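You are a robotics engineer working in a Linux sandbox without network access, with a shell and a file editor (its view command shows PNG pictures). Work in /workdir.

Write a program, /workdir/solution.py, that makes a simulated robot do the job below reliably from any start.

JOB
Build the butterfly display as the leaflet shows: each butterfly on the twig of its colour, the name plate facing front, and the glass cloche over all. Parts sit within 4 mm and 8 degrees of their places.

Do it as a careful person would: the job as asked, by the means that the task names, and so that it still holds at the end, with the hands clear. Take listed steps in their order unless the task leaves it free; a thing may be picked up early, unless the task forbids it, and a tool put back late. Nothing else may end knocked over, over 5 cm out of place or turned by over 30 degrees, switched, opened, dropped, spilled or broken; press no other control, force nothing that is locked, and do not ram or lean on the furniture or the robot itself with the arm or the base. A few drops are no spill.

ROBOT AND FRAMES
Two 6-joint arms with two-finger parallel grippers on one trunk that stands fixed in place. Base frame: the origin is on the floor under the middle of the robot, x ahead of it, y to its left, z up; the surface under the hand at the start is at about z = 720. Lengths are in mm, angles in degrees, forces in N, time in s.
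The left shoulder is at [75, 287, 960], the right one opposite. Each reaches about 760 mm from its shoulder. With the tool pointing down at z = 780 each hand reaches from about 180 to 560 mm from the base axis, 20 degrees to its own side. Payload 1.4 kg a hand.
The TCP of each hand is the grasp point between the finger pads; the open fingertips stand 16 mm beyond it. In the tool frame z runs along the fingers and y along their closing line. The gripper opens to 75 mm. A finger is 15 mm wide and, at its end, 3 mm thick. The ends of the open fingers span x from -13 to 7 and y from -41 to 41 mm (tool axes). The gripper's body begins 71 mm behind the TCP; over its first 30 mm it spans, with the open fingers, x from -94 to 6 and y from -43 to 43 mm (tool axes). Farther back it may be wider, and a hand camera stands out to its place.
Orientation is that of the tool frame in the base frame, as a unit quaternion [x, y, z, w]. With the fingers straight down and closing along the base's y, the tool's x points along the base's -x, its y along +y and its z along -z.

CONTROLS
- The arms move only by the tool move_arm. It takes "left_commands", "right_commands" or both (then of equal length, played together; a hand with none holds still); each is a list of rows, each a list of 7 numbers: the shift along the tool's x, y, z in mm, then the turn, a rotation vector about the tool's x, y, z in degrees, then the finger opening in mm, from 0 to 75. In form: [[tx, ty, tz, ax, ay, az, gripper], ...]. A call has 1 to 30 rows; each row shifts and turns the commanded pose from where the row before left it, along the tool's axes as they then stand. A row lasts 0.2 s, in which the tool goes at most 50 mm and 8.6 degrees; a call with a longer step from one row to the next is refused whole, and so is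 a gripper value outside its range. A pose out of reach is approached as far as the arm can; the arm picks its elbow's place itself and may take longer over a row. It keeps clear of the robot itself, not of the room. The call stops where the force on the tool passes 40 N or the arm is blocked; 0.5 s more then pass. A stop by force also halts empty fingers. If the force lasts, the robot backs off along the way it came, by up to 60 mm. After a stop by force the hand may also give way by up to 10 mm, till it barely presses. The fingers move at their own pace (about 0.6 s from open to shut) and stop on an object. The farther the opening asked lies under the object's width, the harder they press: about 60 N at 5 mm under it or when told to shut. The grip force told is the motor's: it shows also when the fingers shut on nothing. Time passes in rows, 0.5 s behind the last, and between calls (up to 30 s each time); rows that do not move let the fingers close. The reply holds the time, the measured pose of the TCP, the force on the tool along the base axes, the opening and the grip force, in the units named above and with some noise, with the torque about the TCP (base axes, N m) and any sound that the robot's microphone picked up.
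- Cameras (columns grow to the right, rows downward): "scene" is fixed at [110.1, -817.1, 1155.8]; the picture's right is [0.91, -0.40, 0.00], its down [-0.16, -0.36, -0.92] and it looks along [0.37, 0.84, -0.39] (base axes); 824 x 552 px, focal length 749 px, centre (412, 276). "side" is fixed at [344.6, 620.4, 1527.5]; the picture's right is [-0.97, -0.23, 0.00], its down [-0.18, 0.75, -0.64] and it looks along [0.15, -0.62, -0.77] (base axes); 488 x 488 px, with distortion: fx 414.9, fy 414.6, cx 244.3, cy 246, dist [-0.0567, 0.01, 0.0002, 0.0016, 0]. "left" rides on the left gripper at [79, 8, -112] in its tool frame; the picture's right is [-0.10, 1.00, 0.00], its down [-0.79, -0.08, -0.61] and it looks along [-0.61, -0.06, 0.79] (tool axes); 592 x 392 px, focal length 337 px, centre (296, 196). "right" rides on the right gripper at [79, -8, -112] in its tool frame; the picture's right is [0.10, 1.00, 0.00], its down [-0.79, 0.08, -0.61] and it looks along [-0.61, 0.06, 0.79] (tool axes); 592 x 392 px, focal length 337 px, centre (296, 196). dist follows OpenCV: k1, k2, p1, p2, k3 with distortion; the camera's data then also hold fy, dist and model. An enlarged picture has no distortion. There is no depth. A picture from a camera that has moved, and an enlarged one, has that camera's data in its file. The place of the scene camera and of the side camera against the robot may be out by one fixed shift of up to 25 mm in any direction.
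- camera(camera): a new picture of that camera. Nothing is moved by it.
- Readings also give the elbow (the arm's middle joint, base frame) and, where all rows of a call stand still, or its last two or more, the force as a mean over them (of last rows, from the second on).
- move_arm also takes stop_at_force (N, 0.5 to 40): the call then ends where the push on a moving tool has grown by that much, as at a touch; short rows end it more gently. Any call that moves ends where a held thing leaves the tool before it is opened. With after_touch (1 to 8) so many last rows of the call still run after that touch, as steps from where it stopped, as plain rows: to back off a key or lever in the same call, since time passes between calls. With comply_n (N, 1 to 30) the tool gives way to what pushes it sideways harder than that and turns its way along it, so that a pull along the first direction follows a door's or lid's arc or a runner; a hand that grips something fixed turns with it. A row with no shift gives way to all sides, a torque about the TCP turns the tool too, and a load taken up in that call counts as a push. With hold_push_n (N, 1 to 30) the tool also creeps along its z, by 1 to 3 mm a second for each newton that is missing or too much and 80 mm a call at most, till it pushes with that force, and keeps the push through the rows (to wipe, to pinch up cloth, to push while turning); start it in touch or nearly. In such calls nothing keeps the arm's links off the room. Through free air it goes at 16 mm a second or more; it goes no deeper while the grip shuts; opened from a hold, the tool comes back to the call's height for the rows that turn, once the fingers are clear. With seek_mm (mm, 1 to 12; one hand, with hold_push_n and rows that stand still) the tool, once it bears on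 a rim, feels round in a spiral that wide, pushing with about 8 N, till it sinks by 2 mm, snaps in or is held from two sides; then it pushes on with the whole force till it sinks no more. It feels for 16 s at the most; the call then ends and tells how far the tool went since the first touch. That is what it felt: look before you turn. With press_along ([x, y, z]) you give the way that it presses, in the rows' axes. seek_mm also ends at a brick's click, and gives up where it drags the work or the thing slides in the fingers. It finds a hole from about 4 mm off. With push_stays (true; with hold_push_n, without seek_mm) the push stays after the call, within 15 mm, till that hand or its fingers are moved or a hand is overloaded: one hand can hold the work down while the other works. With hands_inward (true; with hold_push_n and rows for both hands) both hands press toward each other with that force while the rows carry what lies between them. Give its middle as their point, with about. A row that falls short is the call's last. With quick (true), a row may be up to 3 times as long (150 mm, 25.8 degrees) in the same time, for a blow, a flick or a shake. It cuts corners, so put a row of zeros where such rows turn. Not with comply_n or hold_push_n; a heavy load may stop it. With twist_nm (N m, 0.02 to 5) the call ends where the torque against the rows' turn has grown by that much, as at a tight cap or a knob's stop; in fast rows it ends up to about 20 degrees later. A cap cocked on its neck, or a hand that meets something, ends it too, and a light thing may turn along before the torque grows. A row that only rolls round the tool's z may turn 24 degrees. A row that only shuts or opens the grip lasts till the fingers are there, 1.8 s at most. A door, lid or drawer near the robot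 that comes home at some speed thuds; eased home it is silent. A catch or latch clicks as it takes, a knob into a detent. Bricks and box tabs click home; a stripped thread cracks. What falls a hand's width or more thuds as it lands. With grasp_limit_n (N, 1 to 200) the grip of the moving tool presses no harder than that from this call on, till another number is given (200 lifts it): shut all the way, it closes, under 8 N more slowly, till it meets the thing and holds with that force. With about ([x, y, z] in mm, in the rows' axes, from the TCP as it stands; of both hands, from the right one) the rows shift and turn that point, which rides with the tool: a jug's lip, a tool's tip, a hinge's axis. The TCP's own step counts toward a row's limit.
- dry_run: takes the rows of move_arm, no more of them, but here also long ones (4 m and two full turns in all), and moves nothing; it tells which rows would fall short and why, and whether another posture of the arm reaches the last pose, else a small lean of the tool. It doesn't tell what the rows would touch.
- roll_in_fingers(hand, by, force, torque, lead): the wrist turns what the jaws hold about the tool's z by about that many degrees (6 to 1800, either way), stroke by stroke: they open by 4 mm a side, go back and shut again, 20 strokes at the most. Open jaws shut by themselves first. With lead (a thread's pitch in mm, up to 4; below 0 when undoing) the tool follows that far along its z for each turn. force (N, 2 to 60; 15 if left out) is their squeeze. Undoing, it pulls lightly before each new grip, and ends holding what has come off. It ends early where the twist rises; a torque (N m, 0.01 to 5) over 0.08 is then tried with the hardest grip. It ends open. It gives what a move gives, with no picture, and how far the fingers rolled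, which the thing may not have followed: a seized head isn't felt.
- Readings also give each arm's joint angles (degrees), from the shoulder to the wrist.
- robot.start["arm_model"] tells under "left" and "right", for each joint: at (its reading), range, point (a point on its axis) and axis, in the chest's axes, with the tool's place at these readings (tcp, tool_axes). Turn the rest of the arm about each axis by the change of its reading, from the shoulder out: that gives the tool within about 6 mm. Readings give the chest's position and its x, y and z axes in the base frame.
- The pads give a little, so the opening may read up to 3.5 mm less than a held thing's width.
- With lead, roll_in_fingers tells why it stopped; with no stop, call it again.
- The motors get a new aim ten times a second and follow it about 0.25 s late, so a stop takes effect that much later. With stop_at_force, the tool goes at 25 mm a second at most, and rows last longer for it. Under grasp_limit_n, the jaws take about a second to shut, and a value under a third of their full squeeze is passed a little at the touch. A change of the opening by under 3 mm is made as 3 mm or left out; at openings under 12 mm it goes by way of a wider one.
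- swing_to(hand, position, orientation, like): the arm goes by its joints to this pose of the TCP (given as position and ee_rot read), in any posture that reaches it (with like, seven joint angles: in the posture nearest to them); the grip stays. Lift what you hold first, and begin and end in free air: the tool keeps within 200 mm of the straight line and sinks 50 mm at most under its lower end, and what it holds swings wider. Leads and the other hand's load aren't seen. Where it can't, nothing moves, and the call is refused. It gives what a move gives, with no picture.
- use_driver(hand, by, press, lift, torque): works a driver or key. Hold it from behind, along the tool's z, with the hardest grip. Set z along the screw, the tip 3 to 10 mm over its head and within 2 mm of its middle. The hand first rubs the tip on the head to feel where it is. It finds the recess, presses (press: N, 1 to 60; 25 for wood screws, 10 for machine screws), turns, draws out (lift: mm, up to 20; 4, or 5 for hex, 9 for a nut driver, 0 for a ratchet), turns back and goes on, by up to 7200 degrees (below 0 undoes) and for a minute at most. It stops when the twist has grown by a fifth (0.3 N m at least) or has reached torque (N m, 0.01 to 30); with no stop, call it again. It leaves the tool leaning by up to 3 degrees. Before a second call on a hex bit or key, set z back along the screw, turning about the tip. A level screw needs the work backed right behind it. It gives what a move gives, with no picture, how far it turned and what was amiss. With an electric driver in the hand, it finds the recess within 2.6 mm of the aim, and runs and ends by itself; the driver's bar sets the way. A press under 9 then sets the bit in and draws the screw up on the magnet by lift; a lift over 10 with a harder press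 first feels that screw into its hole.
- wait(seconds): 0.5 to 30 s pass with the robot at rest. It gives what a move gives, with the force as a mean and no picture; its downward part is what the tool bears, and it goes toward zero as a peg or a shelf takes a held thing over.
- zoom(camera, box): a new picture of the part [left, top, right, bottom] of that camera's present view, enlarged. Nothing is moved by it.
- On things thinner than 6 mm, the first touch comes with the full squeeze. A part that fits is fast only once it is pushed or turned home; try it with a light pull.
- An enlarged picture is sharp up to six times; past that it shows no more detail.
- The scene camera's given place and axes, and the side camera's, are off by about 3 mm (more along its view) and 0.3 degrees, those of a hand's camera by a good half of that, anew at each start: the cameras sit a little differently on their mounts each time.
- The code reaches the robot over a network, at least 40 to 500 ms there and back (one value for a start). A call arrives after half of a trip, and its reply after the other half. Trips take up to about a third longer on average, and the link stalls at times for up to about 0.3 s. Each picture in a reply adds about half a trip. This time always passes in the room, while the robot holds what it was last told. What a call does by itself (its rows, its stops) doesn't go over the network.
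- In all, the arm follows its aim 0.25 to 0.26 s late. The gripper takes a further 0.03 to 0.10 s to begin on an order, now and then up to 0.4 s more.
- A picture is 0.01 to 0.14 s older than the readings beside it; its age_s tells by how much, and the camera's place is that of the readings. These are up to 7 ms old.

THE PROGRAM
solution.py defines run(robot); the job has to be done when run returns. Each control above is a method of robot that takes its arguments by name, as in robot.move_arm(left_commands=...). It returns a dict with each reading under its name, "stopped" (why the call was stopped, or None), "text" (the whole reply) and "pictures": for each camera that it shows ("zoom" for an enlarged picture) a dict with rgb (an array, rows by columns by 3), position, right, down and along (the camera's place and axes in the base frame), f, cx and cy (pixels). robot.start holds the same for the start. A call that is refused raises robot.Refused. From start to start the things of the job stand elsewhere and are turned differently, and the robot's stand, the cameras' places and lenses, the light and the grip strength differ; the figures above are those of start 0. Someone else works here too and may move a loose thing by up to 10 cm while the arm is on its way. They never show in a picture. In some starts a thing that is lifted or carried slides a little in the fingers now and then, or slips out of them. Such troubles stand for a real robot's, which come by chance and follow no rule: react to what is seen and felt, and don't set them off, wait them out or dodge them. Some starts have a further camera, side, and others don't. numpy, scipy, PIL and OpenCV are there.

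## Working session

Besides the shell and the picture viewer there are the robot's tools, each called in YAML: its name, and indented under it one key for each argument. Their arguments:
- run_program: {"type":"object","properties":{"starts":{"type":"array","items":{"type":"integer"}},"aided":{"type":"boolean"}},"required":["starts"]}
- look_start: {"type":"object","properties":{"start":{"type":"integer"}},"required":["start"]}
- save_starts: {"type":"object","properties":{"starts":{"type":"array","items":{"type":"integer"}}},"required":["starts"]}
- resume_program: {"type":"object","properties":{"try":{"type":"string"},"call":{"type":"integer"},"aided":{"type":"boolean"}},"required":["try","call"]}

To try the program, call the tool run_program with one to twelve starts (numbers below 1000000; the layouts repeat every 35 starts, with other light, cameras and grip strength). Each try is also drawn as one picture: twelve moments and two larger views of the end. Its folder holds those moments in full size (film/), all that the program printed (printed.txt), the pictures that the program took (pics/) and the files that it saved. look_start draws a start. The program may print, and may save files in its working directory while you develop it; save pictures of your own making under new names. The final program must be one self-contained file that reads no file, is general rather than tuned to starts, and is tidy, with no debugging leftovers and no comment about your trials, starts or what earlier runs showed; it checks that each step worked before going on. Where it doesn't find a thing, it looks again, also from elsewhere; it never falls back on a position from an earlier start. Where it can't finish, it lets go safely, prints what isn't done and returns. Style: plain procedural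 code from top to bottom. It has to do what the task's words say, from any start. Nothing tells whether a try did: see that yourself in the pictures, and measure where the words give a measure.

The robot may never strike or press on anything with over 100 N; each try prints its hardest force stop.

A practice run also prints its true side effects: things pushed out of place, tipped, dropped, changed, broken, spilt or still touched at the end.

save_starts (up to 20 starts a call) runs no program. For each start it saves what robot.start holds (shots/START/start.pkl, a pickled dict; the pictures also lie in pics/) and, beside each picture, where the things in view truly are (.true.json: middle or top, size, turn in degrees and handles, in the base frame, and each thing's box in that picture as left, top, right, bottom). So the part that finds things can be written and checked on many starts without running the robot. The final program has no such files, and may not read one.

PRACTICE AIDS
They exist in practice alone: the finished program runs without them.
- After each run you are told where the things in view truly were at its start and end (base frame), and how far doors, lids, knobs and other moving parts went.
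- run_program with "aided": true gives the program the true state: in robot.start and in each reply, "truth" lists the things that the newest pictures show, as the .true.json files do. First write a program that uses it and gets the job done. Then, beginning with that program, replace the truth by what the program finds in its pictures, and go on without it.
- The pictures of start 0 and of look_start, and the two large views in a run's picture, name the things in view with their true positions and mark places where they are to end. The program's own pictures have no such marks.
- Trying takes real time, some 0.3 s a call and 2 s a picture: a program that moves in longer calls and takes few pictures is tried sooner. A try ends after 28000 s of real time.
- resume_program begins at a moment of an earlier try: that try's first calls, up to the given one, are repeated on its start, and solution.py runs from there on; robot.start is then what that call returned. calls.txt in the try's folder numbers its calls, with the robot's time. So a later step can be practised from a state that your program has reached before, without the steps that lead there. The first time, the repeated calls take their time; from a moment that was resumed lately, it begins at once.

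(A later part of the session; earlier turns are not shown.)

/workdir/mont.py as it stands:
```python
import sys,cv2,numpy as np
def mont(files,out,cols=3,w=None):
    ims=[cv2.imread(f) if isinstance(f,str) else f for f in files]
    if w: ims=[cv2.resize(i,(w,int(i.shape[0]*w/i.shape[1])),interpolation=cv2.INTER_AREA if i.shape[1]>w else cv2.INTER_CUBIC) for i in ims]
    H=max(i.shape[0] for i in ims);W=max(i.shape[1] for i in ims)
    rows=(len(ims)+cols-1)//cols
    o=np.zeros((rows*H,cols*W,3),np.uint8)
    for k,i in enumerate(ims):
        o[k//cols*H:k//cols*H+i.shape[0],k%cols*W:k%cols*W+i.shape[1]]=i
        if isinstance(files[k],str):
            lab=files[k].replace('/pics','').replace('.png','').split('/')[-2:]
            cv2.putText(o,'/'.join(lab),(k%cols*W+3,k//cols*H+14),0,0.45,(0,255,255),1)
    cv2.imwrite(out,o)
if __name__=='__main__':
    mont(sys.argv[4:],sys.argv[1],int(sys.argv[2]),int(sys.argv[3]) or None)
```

View /workdir/v/a.png

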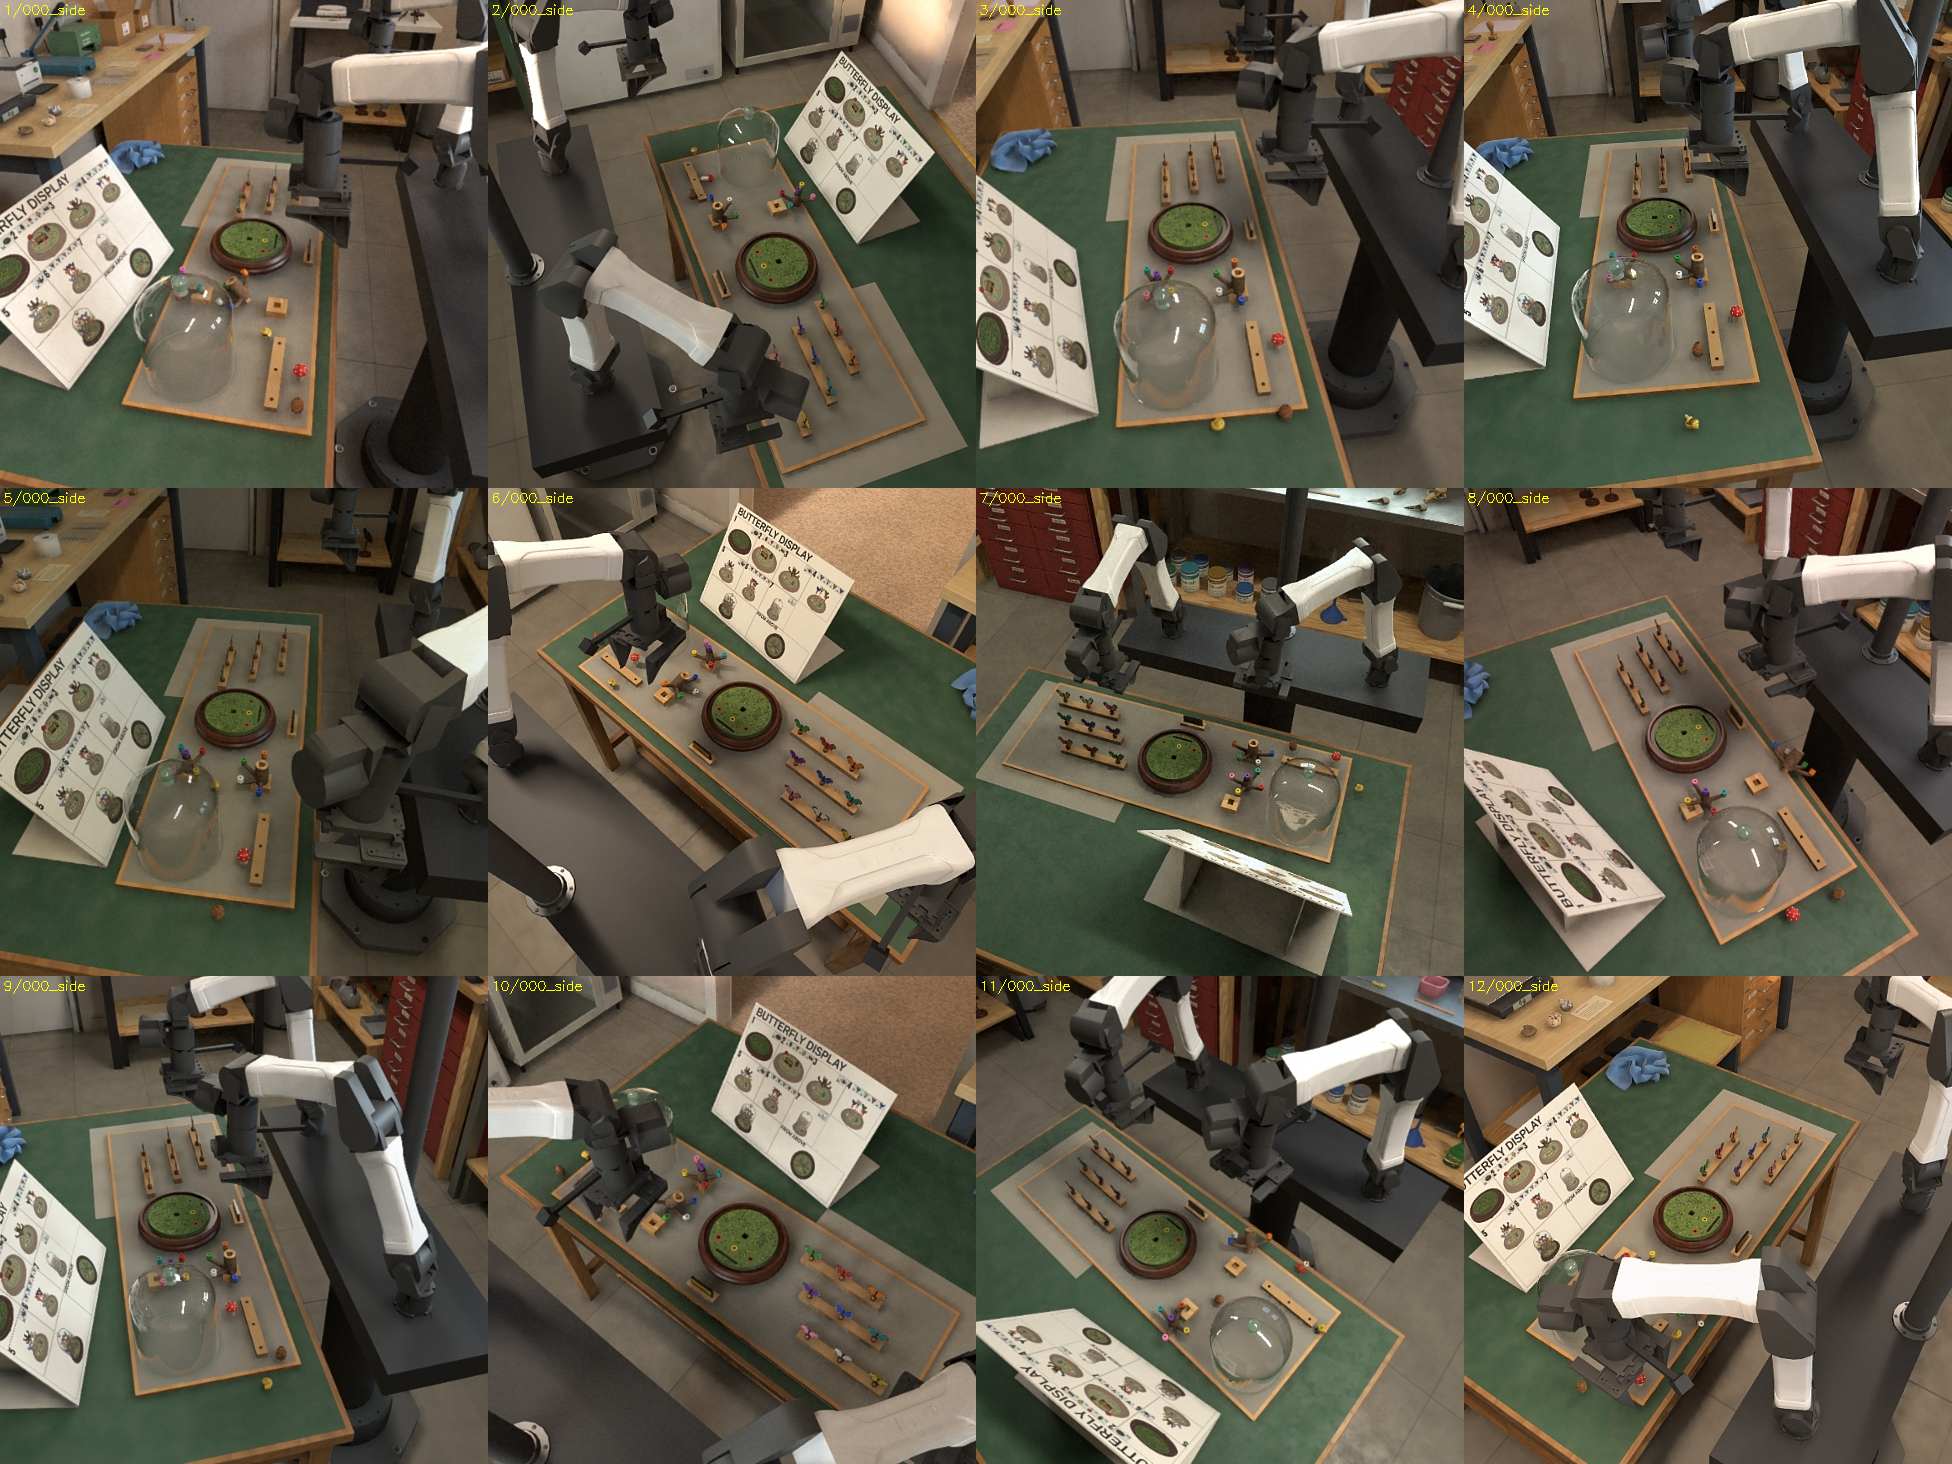

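View /workdir/v/b.png

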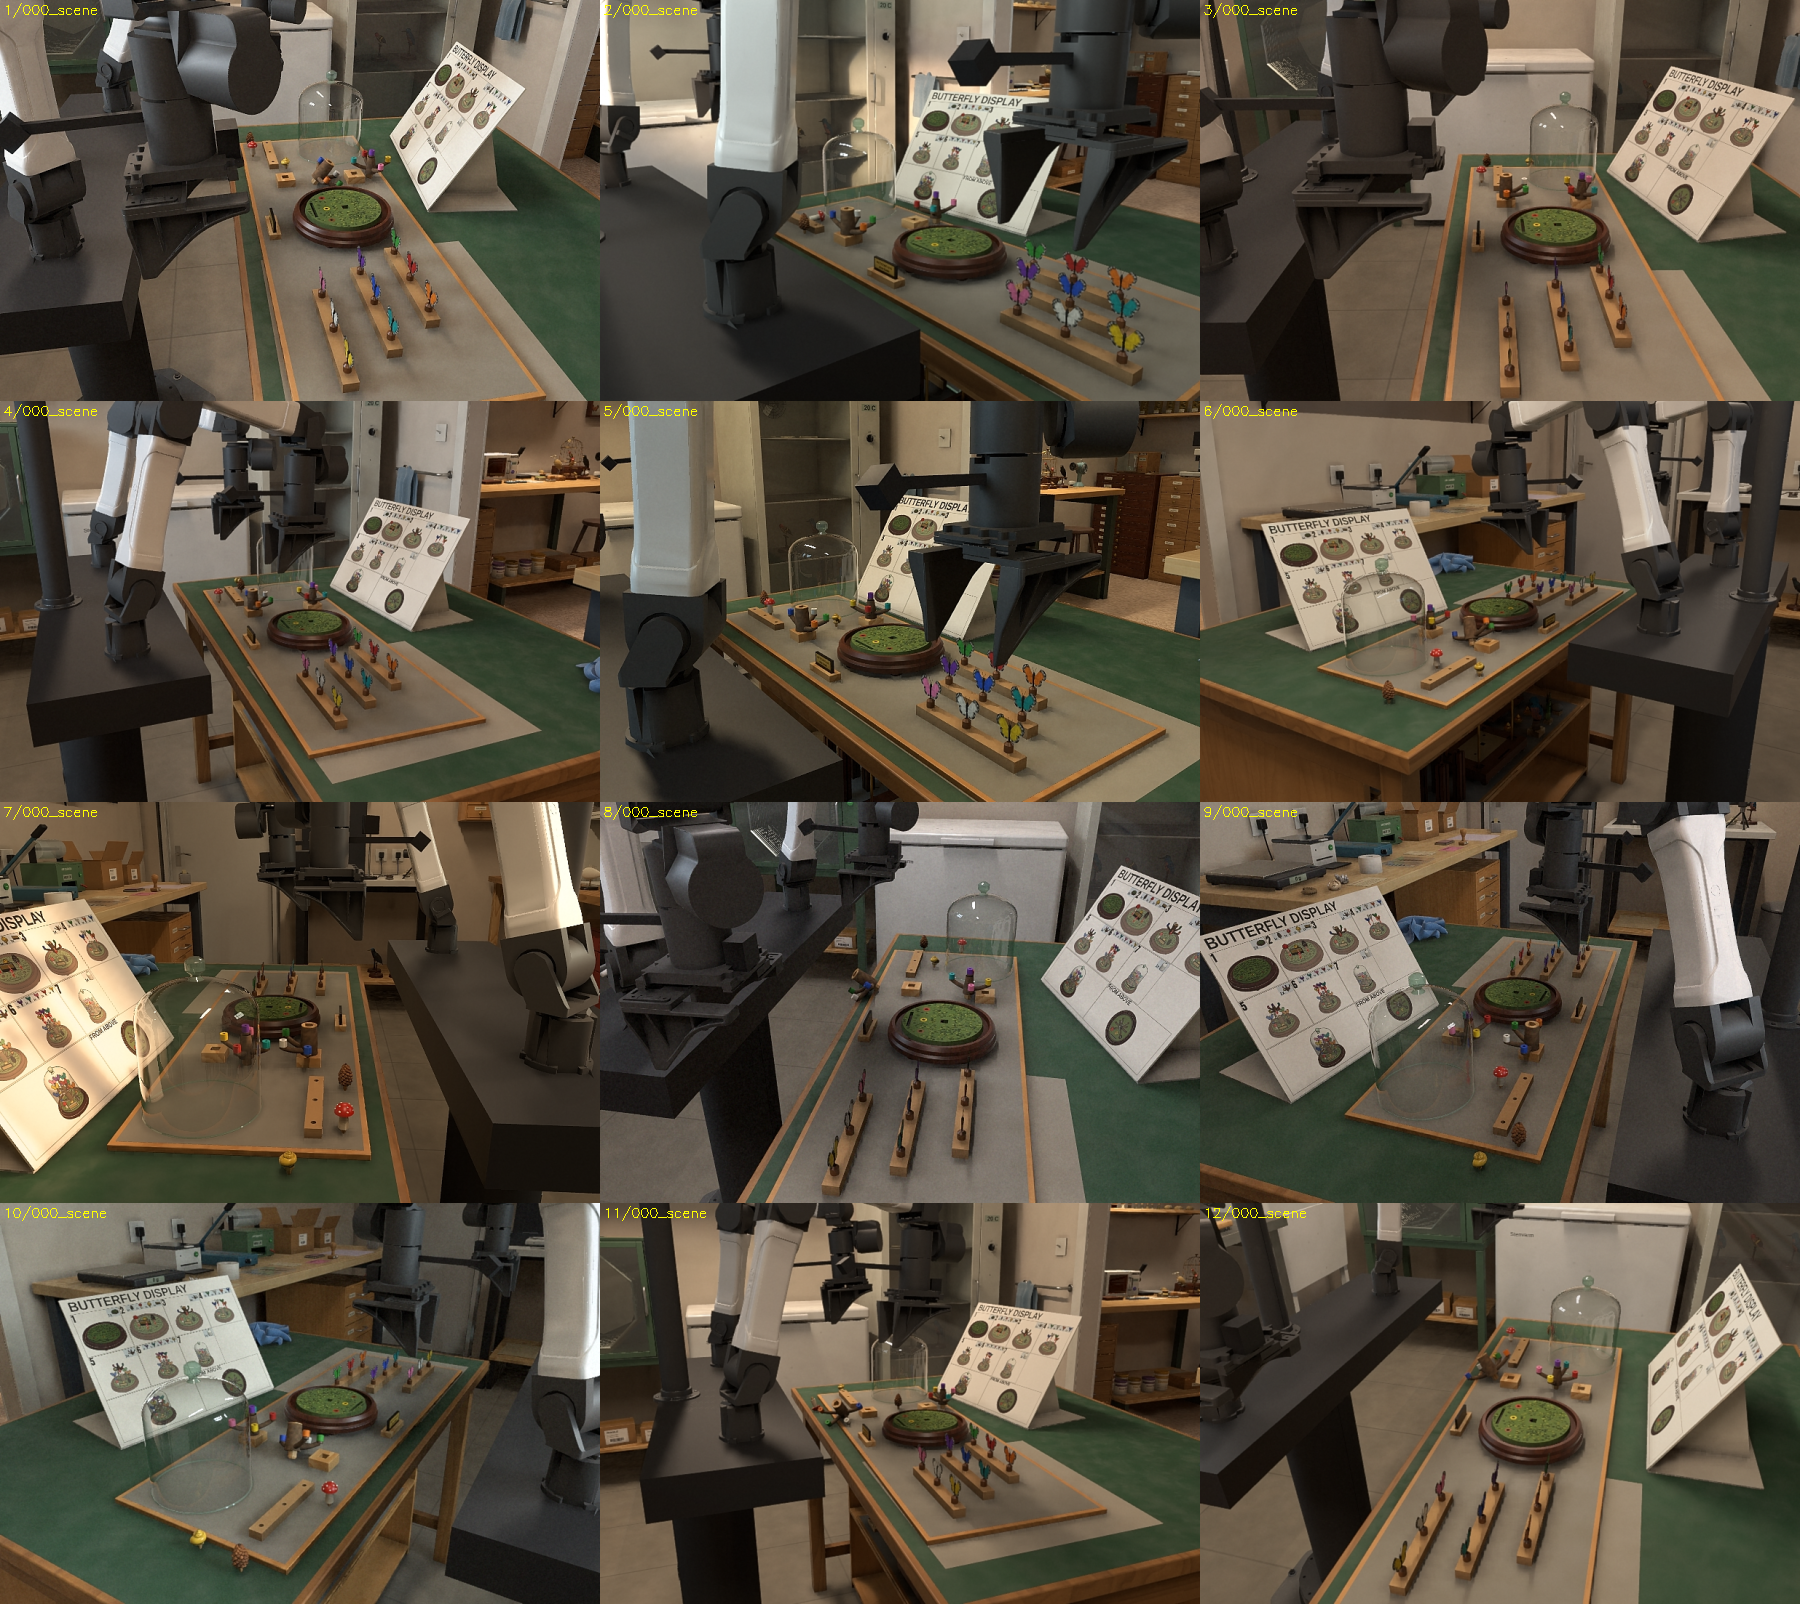

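```bash
cd /workdir; cat > solution.py <<'E'
import time, os, sys
import numpy as np, cv2, scipy
from scipy.spatial.transform import Rotation as Rot
def run(robot):
    print(os.getcwd(), sys.version, np.__version__, cv2.__version__, scipy.__version__, os.cpu_count())
    print([m for m in dir(robot) if not m.startswith('_')])
    t=time.time()
    r=robot.move_arm(right_commands=[[0,0,10,0,0,0,75]]*3)
    print(time.time()-t, r['text'], list(r['pictures']), list(r)); t=time.time()
    r=robot.move_arm(right_commands=[[0,0,0,0,0,0,20]]*3)
    print(time.time()-t, r['text'], list(r['pictures'])); t=time.time()
    r=robot.wait(seconds=1)
    print(time.time()-t, r['text'], list(r['pictures'])); t=time.time()
    r=robot.camera(camera='right')
    print(time.time()-t, r['text'], list(r['pictures']), {k:v for k,v in r['pictures']['right'].items() if k!='rgb'}); t=time.time()
    r=robot.zoom(camera='right',box=[246,146,346,246])
    print(time.time()-t, r['text'], list(r['pictures']),list(r), r['pictures']['zoom']['rgb'].shape,{k:v for k,v in r['pictures']['zoom'].items() if k!='rgb'}); t=time.time()
    r=robot.zoom(camera='right',box=[196.5,130.2,396.1,262.7])
    print(time.time()-t, r['text'], list(r['pictures']),list(r), r['pictures']['zoom']['rgb'].shape,{k:v for k,v in r['pictures']['zoom'].items() if k!='rgb'}); t=time.time()
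    r=robot.dry_run(right_commands=[[-300,0,100,0,0,0,20]])
    print(time.time()-t, r['text'],list(r)); t=time.time()
    r=robot.move_arm(right_commands=[[0,0,-1,0,0,0,0]]*30)
    print(time.time()-t, r['text'], list(r['pictures'])); t=time.time()
    r=robot.move_arm(left_commands=[[0,0,-1,0,0,0,0]]*30)
    print(time.time()-t, r['text'], list(r['pictures'])); t=time.time()
    r=robot.swing_to(hand='right',position=[400,-300,950],orientation=[0,1,0,0])
    print(time.time()-t, r['text'], list(r['pictures'])); t=time.time()
E
```

```text
(no output)
```

run_program:
  starts: [0]

```text
start 0: the program ran to its end; ended at 19 s after 10 calls; force stops 0; side effects: none; picture: runs/004_start0/film.png
truly, at the start (base frame, mm): round cloche base middle [496.0, -50.0, 747.0], turned -90.0 degrees; lower branch middle [428.0, 141.0, 765.0], turned -90.0 degrees; blue butterfly middle [474.0, -310.0, 763.0], turned -90.0 degrees; orange butterfly middle [549.0, -340.0, 763.0], turned -90.0 degrees; white butterfly middle [399.0, -354.0, 763.0], turned -90.0 degrees; green butterfly middle [550.0, -190.0, 763.0], turned -90.0 degrees; upper branch middle [336.0, 126.0, 764.0], turned -72.0 degrees; yellow butterfly middle [399.0, -429.0, 763.0], turned -90.0 degrees; red butterfly middle [550.0, -265.0, 763.0], turned -90.0 degrees; pink butterfly middle [399.0, -279.0, 763.0], turned -90.0 degrees; teal butterfly middle [474.0, -385.0, 763.0], turned -90.0 degrees; purple butterfly middle [475.0, -235.0, 763.0], turned -90.0 degrees; snail shell middle [435.0, 267.0, 744.0], turned -57.0 degrees; toadstool middle [363.0, 394.0, 750.0], turned -180.0 degrees; fir cone middle [348.0, 285.0, 751.0], turned 143.0 degrees; butterfly name plate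 middle [356.0, -49.0, 748.0], turned -90.0 degrees
truly, at the end (base frame, mm): round cloche base middle [496.0, -50.0, 747.0], turned -90.0 degrees; lower branch middle [428.0, 141.0, 765.0], turned -90.0 degrees; blue butterfly middle [474.0, -310.0, 763.0], turned -90.0 degrees; orange butterfly middle [549.0, -340.0, 763.0], turned -90.0 degrees; white butterfly middle [399.0, -354.0, 763.0], turned -90.0 degrees; green butterfly middle [550.0, -190.0, 763.0], turned -90.0 degrees; upper branch middle [336.0, 126.0, 764.0], turned -72.0 degrees; yellow butterfly middle [399.0, -429.0, 763.0], turned -90.0 degrees; red butterfly middle [550.0, -265.0, 763.0], turned -90.0 degrees; pink butterfly middle [399.0, -279.0, 763.0], turned -90.0 degrees; teal butterfly middle [474.0, -385.0, 763.0], turned -90.0 degrees; purple butterfly middle [475.0, -235.0, 763.0], turned -90.0 degrees; snail shell middle [435.0, 267.0, 744.0], turned -57.0 degrees; toadstool middle [363.0, 394.0, 750.0], turned -180.0 degrees; fir cone middle [348.0, 285.0, 751.0], turned 143.0 degrees; butterfly name plate middle [356.0, -49.0, 748.0], turned -90.0 degrees
ast pose from here) ['stopped', 'text', 'right hand would fall short', 'pictures']
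4.026327610015869 time: 13.2
left_position: [255.8, 90.4, 1014.1]
left_ee_rot: [0.001, 1.0, -0.004, -0.004]
left_contact_force: [-0.7, 0.3, -0.1]
left_moment: [-0.02, 0.03, 0.01]
left_width: 75.1
left_gripper_force: 0.1
left_joint angles: [40.8, 10.5, 0.0, 85.3, 84.1, 89.4, 40.7]
left_elbow: [111.9, 255.0, 1220.1]
right_position: [348.1, -184.8, 957.9]
right_ee_rot: [0.001, 1.0, 0.0, -0.004]
right_contact_force: [-1.1, -0.2, -1.0]
right_moment: [-0.01, -0.03, -0.04]
right_width: 0.0
right_gripper_force: 45.6
right_joint angles: [19.0, 18.0, 0.0, 88.7, 73.8, 89.8, 19.2]
right_elbow: [156.0, -266.9, 1211.0]
right joints allow a turn about the tool's z of: [100.0, -140.0]
chest position: [-0.0, -0.1, 960.2]
chest axes: [[1.0, 0.0, 0.0], [0.0, 1.0, 0.0], [0.0, 0.0, 1.0]] []
2.8128135204315186 time: 18.0
left_position: [255.7, 90.4, 1029.9]
left_ee_rot: [0.001, 1.0, -0.006, -0.002]
left_contact_force: [-3.8, 3.8, -3.8]
left_moment: [0.0, -0.05, -0.04]
left_width: 0.0
left_gripper_force: 44.6
left_joint angles: [40.8, 10.9, 0.0, 81.2, 87.6, 89.3, 40.8]
left_elbow: [113.0, 253.9, 1219.1]
left hand out of reach, approached as far as the arm can: row 20 (row 20: joint 4 at its end (1 is at the shoulder); short by 4.0 mm and 0.0 degrees)
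right_position: [348.1, -184.7, 957.9]
right_ee_rot: [0.001, 1.0, 0.0, -0.004]
right_contact_force: [0.1, 1.1, -1.0]
right_moment: [0.01, 0.0, -0.01]
right_width: 0.0
right_gripper_force: 45.4
right_joint angles: [19.0, 18.0, 0.0, 88.7, 73.7, 89.8, 19.2]
right_elbow: [156.0, -266.9, 1211.0]
left joints allow a turn about the tool's z of: [30.0, -70.0]
chest position: [-0.0, -0.1, 960.2]
chest axes: [[1.0, 0.0, 0.0], [0.0, 1.0, 0.0], [0.0, 0.0, 1.0]] []
0.7680909633636475 time: 19.2
left_position: [255.9, 90.3, 1030.0]
left_ee_rot: [0.001, 1.0, -0.006, -0.001]
left_contact_force: [-2.9, 3.0, -2.7]
left_moment: [-0.03, -0.04, 0.01]
left_width: 0.0
left_gripper_force: 44.1
left_joint angles: [40.8, 10.9, 0.0, 81.2, 87.5, 89.4, 40.7]
left_elbow: [113.0, 253.9, 1219.1]
right_position: [399.7, -300.7, 950.5]
right_ee_rot: [0.003, 1.0, 0.0, 0.0]
right_contact_force: [-6.8, 0.8, -2.4]
right_moment: [-0.01, -0.03, -0.1]
right_width: 0.0
right_gripper_force: 45.7
right_joint angles: [-0.1, 25.1, 0.0, 80.6, 74.3, 90.0, 0.1]
right_elbow: [192.0, -299.9, 1198.8]
chest position: [-0.0, -0.1, 960.2]
chest axes: [[1.0, 0.0, 0.0], [0.0, 1.0, 0.0], [0.0, 0.0, 1.0]] []
```

```bash
cd /workdir; d=$(ls -d runs/* | tail -1); grep -v -E "^(chest|left_elbow|right_elbow)" $d/printed.txt | cut -c1-700; cat $d/calls.txt; ls $d/pics
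```

```text
/workdir/runs/004_start0 3.13.15 (main, Aug  5 2026, 12:25:43) [GCC 15.3.0] 2.3.5 4.12.0 1.16.1 2
['Refused', 'start']
0.8663814067840576 time: 1.3
left_position: [255.8, 90.4, 1014.1]
left_ee_rot: [0.001, 1.0, -0.004, -0.004]
left_contact_force: [0.0, -0.4, 0.5]
left_moment: [0.0, 0.0, -0.04]
left_width: 75.1
left_gripper_force: 0.0
left_joint angles: [40.8, 10.5, 0.0, 85.3, 84.1, 89.4, 40.7]
right_position: [348.5, -183.5, 932.4]
right_ee_rot: [0.0, 1.0, 0.002, 0.0]
right_contact_force: [4.4, 0.6, 1.4]
right_moment: [0.0, 0.05, 0.01]
right_width: 75.1
right_gripper_force: 0.0
right_joint angles: [19.2, 18.2, 0.0, 94.2, 67.4, 89.8, 19.2]
right joints allow a turn about the tool's z of: [100.0, -140.0]
1.1784029006958008 time: 3.1
left_position: [255.8, 90.4, 1014.1]
left_ee_rot: [0.001, 1.0, -0.004, -0.004]
left_contact_force: [0.1, 0.0, 0.4]
left_mean force: [-0.04, 0.23, 0.04]
left_moment: [0.02, 0.01, 0.0]
left_width: 75.1
left_gripper_force: 0.0
left_joint angles: [40.8, 10.5, 0.0, 85.3, 84.1, 89.4, 40.7]
right_position: [347.7, -184.6, 930.1]
right_ee_rot: [0.001, 1.0, 0.001, -0.002]
right_contact_force: [-0.9, 0.2, -0.6]
right_mean force: [-0.69, -0.36, -0.19]
right_moment: [0.01, 0.0, -0.02]
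right_width: 20.0
right_gripper_force: 0.0
right_joint angles: [19.1, 18.2, 0.0, 94.7, 67.1, 89.8, 19.2]
right joints allow a turn about the tool's z of: [100.0, -140.0]
1.0164711475372314 time: 4.9
left_position: [255.8, 90.4, 1014.1]
left_ee_rot: [0.001, 1.0, -0.004, -0.004]
left_contact_force: [0.1, 0.4, 0.0]
left_mean force: [-0.24, -0.04, 0.15]
left_moment: [0.01, 0.03, 0.01]
left_width: 75.1
left_gripper_force: 0.0
left_joint angles: [40.8, 10.5, 0.0, 85.3, 84.1, 89.4, 40.7]
right_position: [347.7, -184.6, 930.1]
right_ee_rot: [0.001, 1.0, 0.001, -0.002]
right_contact_force: [-0.7, -0.4, -0.8]
right_mean force: [-1.34, -0.25, -0.57]
right_moment: [-0.01, -0.01, 0.0]
right_width: 20.0
right_gripper_force: 0.1
right_joint angles: [19.1, 18.2, 0.0, 94.7, 67.1, 89.8, 19.2]
0.6938211917877197 taken ['right'] {'position': array([ 269.1, -193. , 1042.6]), 'right': array([-0.095 ,  0.9955,  0.0016]), 'down': array([0.7893, 0.0743, 0.6095]), 'along': array([ 0.6065,  0.0591, -0.7928]), 'f': 336.8, 'cx': 296.0, 'cy': 196.0, 'age_s': 0.034}
0.7539632320404053 3.92 times; it has an f, cx and cy of its own ['zoom'] ['stopped', 'text', '3.92 times; it has an f, cx and cy of its own', 'pictures'] (392, 592, 3) {'position': array([ 269.1, -193. , 1042.6]), 'right': array([-0.095 ,  0.9955,  0.0016]), 'down': array([0.7893, 0.0743, 0.6095]), 'along': array([ 0.6065,  0.0591, -0.7928]), 'f': 1320.1, 'cx': 296.0, 'cy': 196.0, 'age_s': 0.036}
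0.5127358436584473 2.96 times; it has an f, cx and cy of its own ['zoom'] ['stopped', 'text', '2.96 times; it has an f, cx and cy of its own', 'pictures'] (392, 592, 3) {'position': array([ 269.1, -193. , 1042.6]), 'right': array([-0.095 ,  0.9955,  0.0016]), 'down': array([0.7893, 0.0743, 0.6095]), 'along': array([ 0.6065,  0.0591, -0.7928]), 'f': 996.3, 'cx': 295.1, 'cy': 194.7, 'age_s': 0.015}
0.308103084564209 right hand would fall short: row 1 (row 1: joint 4 at its end (1 is at the shoulder); short by 143.0 mm and 0.0 degrees; no clear posture reaches the last pose from here) ['stopped', 'text', 'right hand would fall short', 'pictures']
4.026327610015869 time: 13.2
left_position: [255.8, 90.4, 1014.1]
left_ee_rot: [0.001, 1.0, -0.004, -0.004]
left_contact_force: [-0.7, 0.3, -0.1]
left_moment: [-0.02, 0.03, 0.01]
left_width: 75.1
left_gripper_force: 0.1
left_joint angles: [40.8, 10.5, 0.0, 85.3, 84.1, 89.4, 40.7]
right_position: [348.1, -184.8, 957.9]
right_ee_rot: [0.001, 1.0, 0.0, -0.004]
right_contact_force: [-1.1, -0.2, -1.0]
right_moment: [-0.01, -0.03, -0.04]
right_width: 0.0
right_gripper_force: 45.6
right_joint angles: [19.0, 18.0, 0.0, 88.7, 73.8, 89.8, 19.2]
right joints allow a turn about the tool's z of: [100.0, -140.0]
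2.8128135204315186 time: 18.0
left_position: [255.7, 90.4, 1029.9]
left_ee_rot: [0.001, 1.0, -0.006, -0.002]
left_contact_force: [-3.8, 3.8, -3.8]
left_moment: [0.0, -0.05, -0.04]
left_width: 0.0
left_gripper_force: 44.6
left_joint angles: [40.8, 10.9, 0.0, 81.2, 87.6, 89.3, 40.8]
left hand out of reach, approached as far as the arm can: row 20 (row 20: joint 4 at its end (1 is at the shoulder); short by 4.0 mm and 0.0 degrees)
right_position: [348.1, -184.7, 957.9]
right_ee_rot: [0.001, 1.0, 0.0, -0.004]
right_contact_force: [0.1, 1.1, -1.0]
right_moment: [0.01, 0.0, -0.01]
right_width: 0.0
right_gripper_force: 45.4
right_joint angles: [19.0, 18.0, 0.0, 88.7, 73.7, 89.8, 19.2]
left joints allow a turn about the tool's z of: [30.0, -70.0]
0.7680909633636475 time: 19.2
left_position: [255.9, 90.3, 1030.0]
left_ee_rot: [0.001, 1.0, -0.006, -0.001]
left_contact_force: [-2.9, 3.0, -2.7]
left_moment: [-0.03, -0.04, 0.01]
left_width: 0.0
left_gripper_force: 44.1
left_joint angles: [40.8, 10.9, 0.0, 81.2, 87.5, 89.4, 40.7]
right_position: [399.7, -300.7, 950.5]
right_ee_rot: [0.003, 1.0, 0.0, 0.0]
right_contact_force: [-6.8, 0.8, -2.4]
right_moment: [-0.01, -0.03, -0.1]
right_width: 0.0
right_gripper_force: 45.7
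right_joint angles: [-0.1, 25.1, 0.0, 80.6, 74.3, 90.0, 0.1]
1 1.3 s move_arm
2 3.1 s move_arm
3 4.9 s wait
4 5.1 s camera
5 5.5 s zoom
6 5.9 s zoom
7 6.4 s dry_run
8 13.2 s move_arm
9 18.0 s move_arm
10 19.2 s swing_to
000_left.json
000_left.png
000_right.json
000_right.png
000_scene.json
000_scene.png
000_side.json
000_side.png
004_right.json
004_right.png
006_zoom.json
006_zoom.png
007_zoom.json
007_zoom.png
```

```bash
cd /workdir
cat > lib.py <<'E'
import numpy as np, cv2, pickle, time
from scipy.spatial.transform import Rotation as Rot
def T(R=None,p=None):
    M=np.eye(4)
    if R is not None: M[:3,:3]=R
    if p is not None: M[:3,3]=p
    return M
def rv(v): return cv2.Rodrigues(np.radians(np.asarray(v,float)))[0]
def logr(R): return np.degrees(Rot.from_matrix(R).as_rotvec())
def inv(M): return T(M[:3,:3].T,-M[:3,:3].T@M[:3,3])
J=[0,1,3,4,5,6]
class Arm:
    def __init__(s,start,h):
        m=start['arm_model'][h]; s.h=h
        s.at=np.array(m['at'])[J]; s.rng=np.array(m['range'])[J]
        s.pt=np.array(m['point'])[J]+np.array(start['chest position']); s.ax=np.array(m['axis'])[J]
        s.ax/=np.linalg.norm(s.ax,axis=1)[:,None]
        U,_,V=np.linalg.svd(np.array(m['tool_axes']).T)
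        s.M=T(U@V,np.array(m['tcp'])+np.array(start['chest position']))
    def fk(s,q,full=False):
        M=np.eye(4);P=[];A=[]
        for i in range(6):
            P.append(M[:3,:3]@s.pt[i]+M[:3,3]);A.append(M[:3,:3]@s.ax[i])
            R=rv(s.ax[i]*(q[i]-s.at[i])); M=M@T(R,s.pt[i]-R@s.pt[i])
        M=M@s.M
        return (M,np.array(P),np.array(A)) if full else M
    def ik(s,G,q0=None):
        q=np.array(s.at if q0 is None else q0,float)
        for it in range(60):
            M,P,A=s.fk(q,True)
            e=np.r_[G[:3,3]-M[:3,3],logr(G[:3,:3]@M[:3,:3].T)*3]
            if np.abs(e).max()<1e-3: break
            Jm=np.r_[np.radians(np.cross(A,M[:3,3]-P)).T,A.T*3]
            d=np.linalg.solve(Jm.T@Jm+0.01*np.eye(6),Jm.T@e)
            q+=d*min(1,20/np.abs(d).max())
        return q,np.abs(e).max()
    def margin(s,G,q0=None):
        q,e=s.ik(G,q0)
        return q,(min((q-s.rng[:,0]).min(),(s.rng[:,1]-q).min()) if e<0.1 else -99)
def reading(r,h): return T(Rot.from_quat(r[h+'_ee_rot']).as_matrix(),r[h+'_position'])
DOWN=np.diag([-1.,1,-1])
def pose(p,yaw=0,pitch=0,roll=0):
    # pitch>0: fingers point forward (away along yaw direction)
    return T(rv([0,0,yaw])@rv([0,-pitch,0])@rv([roll,0,0])@DOWN,p)
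class Dev:
    def __init__(s,robot):
        s.r=robot; s.log=[]; s.last=robot.start
        s.arm={h:Arm(robot.start,h) for h in('left','right')}
        s.cmd={h:reading(robot.start,h) for h in s.arm}; s.grip={h:75 for h in s.arm}
        s.n=0
    def call(s,name,tag=None,**k):
        r=getattr(s.r,name)(**k); s.n+=1
        e={a:b for a,b in r.items() if a!='pictures'}
        e['pics']={c:{a:b for a,b in p.items() if a!='rgb'} for c,p in r['pictures'].items()}
        for c,p in r['pictures'].items(): cv2.imwrite(f'p{s.n:04d}.png',p['rgb'][:,:,::-1])
        if 'time' in r: s.last=r
        e.update(name=name,args=k,n=s.n,tag=tag,cmd={h:m.copy() for h,m in s.cmd.items()},last={a:b for a,b in s.last.items() if a not in('pictures','text')})
        s.log.append(e); return r
    def rows(s,h,G,grip=None,v=40,w=8,still=0):
        if grip is not None: s.grip[h]=grip
        C=s.cmd[h]; d=logr(C[:3,:3].T@G[:3,:3]); n=int(max(1,np.ceil(np.linalg.norm(G[:3,3]-C[:3,3])/v),np.ceil(np.linalg.norm(d)/w)))
        out=[];P=C
        for i in range(1,n+1):
            N=T(C[:3,:3]@rv(d*i/n),C[:3,3]+(G[:3,3]-C[:3,3])*i/n); D=inv(P)@N;P=N
            out.append([*map(float,D[:3,3]),*map(float,logr(D[:3,:3])),s.grip[h]])
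        s.cmd[h]=G.copy()
        return out+[[0,0,0,0,0,0,s.grip[h]]]*still
    def go(s,h,G,grip=None,v=40,w=8,still=0,tag=None,**k):
        rows=s.rows(h,G,grip,v,w,still)
        for i in range(0,len(rows),30): r=s.call('move_arm',tag=tag,**{h+'_commands':rows[i:i+30]},**k)
        if r['stopped'] or 'out of reach' in r['text']: print(s.n,r['stopped'],[l for l in r['text'].split('\n') if 'reach' in l])
        return r
    def save(s): pickle.dump({'log':s.log,'start':{a:b for a,b in s.r.start.items() if a!='pictures'}},open('log.pkl','wb'))
E
cat > t.py <<'E'
from lib import *
np.set_printoptions(precision=2,suppress=True,linewidth=150)
d=pickle.load(open('shots/0/start.pkl','rb'))
for h in ('left','right'):
    a=Arm(d,h)
    M,P,A=a.fk([0,0,90,0,90,0],True);print(M,P,A,a.rng,sep='\n')
    for s in (1,2,3,7):
        e=pickle.load(open(f'shots/{s}/start.pkl','rb'))
        b=Arm(e,h); print(s,(inv(b.fk([0,0,90,0,90,0]))@M)[:3,3], (inv(reading(e,h))@b.fk(b.at))[:3,3])
        p=e['pictures'][h]; C=inv(reading(e,h))@T(np.array([p['right'],p['down'],p['along']]).T,p['position']); print('  cam',C[:3,3],logr(C[:3,:3]))
a=Arm(d,'left')
for pitch in (0,20,40,60,75,90):
    print('pitch',pitch)
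    for z in (740,800,900,1000,1100,1200,1250):
        ok=[r for r in range(150,900,10) if a.margin(pose([60+r,300,z],0,pitch),[0,30,90,40,90,0])[1]>2]
        print('  z',z,ok[:1],ok[-1:])
E
python3 t.py
```

```text
[[   0.      0.      1.    565.29]
 [  -0.      1.     -0.    299.95]
 [  -1.     -0.      0.   1240.19]
 [   0.      0.      0.      1.  ]]
[[  60.    299.9   919.3 ]
 [  79.99  299.85  960.2 ]
 [  80.    299.92 1224.15]
 [ 325.01  299.86 1284.2 ]
 [ 398.96  299.94 1323.67]
 [ 434.31  299.96 1284.18]]
[[ 0.  0. -1.]
 [-0.  1.  0.]
 [-0.  1. -0.]
 [-0.  1.  0.]
 [ 0.  0.  1.]
 [-1.  0.  0.]]
[[-148.  173.]
 [ -88.  118.]
 [   2.  175.]
 [ -88.   88.]
 [   2.  178.]
 [-118.  118.]]
1 [-0.21 -0.08 -0.01] [-0.   0.1 -0. ]
  cam [  79.52    6.49 -111.82] [-28.5  -31.41  91.83]
2 [-0.06  0.06 -0.11] [ 0.2  0.  -0.1]
  cam [  79.85    6.52 -112.26] [-28.61 -31.25  91.78]
3 [-0.2   0.06 -0.2 ] [-0.1 -0.1 -0.1]
  cam [  79.74    6.63 -112.  ] [-28.39 -31.42  91.82]
7 [ 0.    0.04 -0.2 ] [ 0.   0.2 -0.2]
  cam [  79.77    6.58 -112.03] [-28.51 -31.38  91.67]
[[  -0.     -0.      1.    565.37]
 [   0.      1.      0.   -300.08]
 [  -1.      0.     -0.   1240.17]
 [   0.      0.      0.      1.  ]]
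[[  60.   -300.1   919.3 ]
 [  80.02 -300.05  960.2 ]
 [  80.04 -300.12 1224.16]
 [ 325.05 -300.06 1284.16]
 [ 398.98 -300.08 1323.62]
 [ 434.35 -300.1  1284.11]]
[[ 0.  0.  1.]
 [-0.  1.  0.]
 [-0.  1. -0.]
 [-0.  1.  0.]
 [-0. -0. -1.]
 [ 1.  0. -0.]]
[[-148.  173.]
 [ -88.  118.]
 [   2.  175.]
 [ -88.   88.]
 [   2.  178.]
 [-118.  118.]]
1 [-0.18 -0.04  0.02] [ 0.   0.1 -0.1]
  cam [  78.59   -8.21 -112.31] [-30.49 -27.77  81.01]
2 [-0.13 -0.02 -0.12] [-0.2  0.  -0. ]
  cam [  78.41   -7.98 -112.07] [-30.65 -27.71  81.07]
3 [-0.17  0.05 -0.06] [-0.  -0.  -0.3]
  cam [  78.79   -8.33 -112.6 ] [-30.48 -27.73  81.06]
7 [-0.05 -0.08  0.01] [-0.2  0.1  0. ]
  cam [  78.64   -8.32 -111.79] [-30.49 -27.83  80.99]
pitch 0
  z 740 [150] [490]
  z 800 [150] [480]
  z 900 [150] [450]
  z 1000 [150] [340]
  z 1100 [] []
  z 1200 [] []
  z 1250 [] []
pitch 20
  z 740 [160] [570]
  z 800 [150] [570]
  z 900 [150] [540]
  z 1000 [150] [490]
  z 1100 [220] [340]
  z 1200 [] []
  z 1250 [] []
pitch 40
  z 740 [240] [650]
  z 800 [220] [650]
  z 900 [150] [630]
  z 1000 [150] [590]
  z 1100 [150] [510]
  z 1200 [260] [350]
  z 1250 [] []
pitch 60
  z 740 [350] [710]
  z 800 [300] [720]
  z 900 [190] [710]
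  z 1000 [150] [680]
  z 1100 [150] [620]
  z 1200 [150] [530]
  z 1250 [150] [460]
pitch 75
  z 740 [480] [740]
  z 800 [430] [750]
  z 900 [330] [750]
  z 1000 [200] [730]
  z 1100 [150] [690]
  z 1200 [150] [620]
  z 1250 [150] [570]
pitch 90
  z 740 [600] [740]
  z 800 [580] [760]
  z 900 [480] [770]
  z 1000 [310] [760]
  z 1100 [190] [740]
  z 1200 [150] [690]
  z 1250 [150] [650]
```

```bash
cd /workdir; cat > solution.py <<'E'
import sys; sys.path.insert(0,'/workdir')
from lib import *
def run(robot):
    d=Dev(robot); h='right'
    G=pose([420,-200,900],15,25)
    d.go(h,G,tag='arrive')
    for i in range(3): d.call('wait',seconds=0.5,tag='wait')
    d.go(h,G,still=2,tag='still'); d.go(h,G,still=5,tag='still')
    for ax in range(3):
        for sg in (1,-1):
            for i in range(8):
                G=G.copy(); G[ax,3]+=sg*0.6
                d.go(h,G,tag=f'step{ax}{sg}')
    for dv in ([20,0,0],[-20,0,0],[0,20,0],[0,-20,0],[0,0,20],[0,0,-20]):
        G=G.copy(); G[:3,3]+=dv
        d.go(h,G,v=10,tag=f'big{dv}'); d.call('wait',seconds=2,tag='wait')
    for i in range(4):
        G=G.copy(); G[0,3]+=2
        d.go(h,G,still=3,tag='st3')
    for gr in (60,40,20,10,5,0,75):
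        d.go(h,G,grip=gr,tag='grip')
    d.save()
E
cat > t.py <<'E'
from lib import *
import glob
np.set_printoptions(precision=2,suppress=True,linewidth=150)
L=pickle.load(open(sorted(glob.glob('runs/*'))[-1]+'/log.pkl','rb'));h='right'
a=Arm(L['start'],h)
for e in L['log']:
    M=reading(e['last'],h);C=e['cmd'][h]
    print(e['tag'][:14].ljust(14),e['time'],M[:3,3],M[:3,3]-C[:3,3],a.ik(M)[0]-a.ik(C)[0],e[h+'_contact_force'],e[h+'_width'])
E
```

```text
(no output)
```

run_program:
  starts: [0]

```text
start 0: the program ran to its end; ended at 95 s after 77 calls; force stops 0; side effects: none; picture: runs/005_start0/film.png
truly, at the start (base frame, mm): round cloche base middle [496.0, -50.0, 747.0], turned -90.0 degrees; lower branch middle [428.0, 141.0, 765.0], turned -90.0 degrees; blue butterfly middle [474.0, -310.0, 763.0], turned -90.0 degrees; orange butterfly middle [549.0, -340.0, 763.0], turned -90.0 degrees; white butterfly middle [399.0, -354.0, 763.0], turned -90.0 degrees; green butterfly middle [550.0, -190.0, 763.0], turned -90.0 degrees; upper branch middle [336.0, 126.0, 764.0], turned -72.0 degrees; yellow butterfly middle [399.0, -429.0, 763.0], turned -90.0 degrees; red butterfly middle [550.0, -265.0, 763.0], turned -90.0 degrees; pink butterfly middle [399.0, -279.0, 763.0], turned -90.0 degrees; teal butterfly middle [474.0, -385.0, 763.0], turned -90.0 degrees; purple butterfly middle [475.0, -235.0, 763.0], turned -90.0 degrees; snail shell middle [435.0, 267.0, 744.0], turned -57.0 degrees; toadstool middle [363.0, 394.0, 750.0], turned -180.0 degrees; fir cone middle [348.0, 285.0, 751.0], turned 143.0 degrees; butterfly name plate middle [356.0, -49.0, 748.0], turned -90.0 degrees
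truly, at the end (base frame, mm): round cloche base middle [496.0, -50.0, 747.0], turned -90.0 degrees; lower branch middle [428.0, 141.0, 765.0], turned -90.0 degrees; blue butterfly middle [474.0, -310.0, 763.0], turned -90.0 degrees; orange butterfly middle [549.0, -340.0, 763.0], turned -90.0 degrees; white butterfly middle [399.0, -354.0, 763.0], turned -90.0 degrees; green butterfly middle [550.0, -190.0, 763.0], turned -90.0 degrees; upper branch middle [336.0, 126.0, 764.0], turned -72.0 degrees; yellow butterfly middle [399.0, -429.0, 763.0], turned -90.0 degrees; red butterfly middle [550.0, -265.0, 763.0], turned -90.0 degrees; pink butterfly middle [399.0, -279.0, 763.0], turned -90.0 degrees; teal butterfly middle [474.0, -385.0, 763.0], turned -90.0 degrees; purple butterfly middle [475.0, -235.0, 763.0], turned -90.0 degrees; snail shell middle [435.0, 267.0, 744.0], turned -57.0 degrees; toadstool middle [363.0, 394.0, 750.0], turned -180.0 degrees; fir cone middle [348.0, 285.0, 751.0], turned 143.0 degrees; butterfly name plate middle [356.0, -49.0, 748.0], turned -90.0 degrees
```

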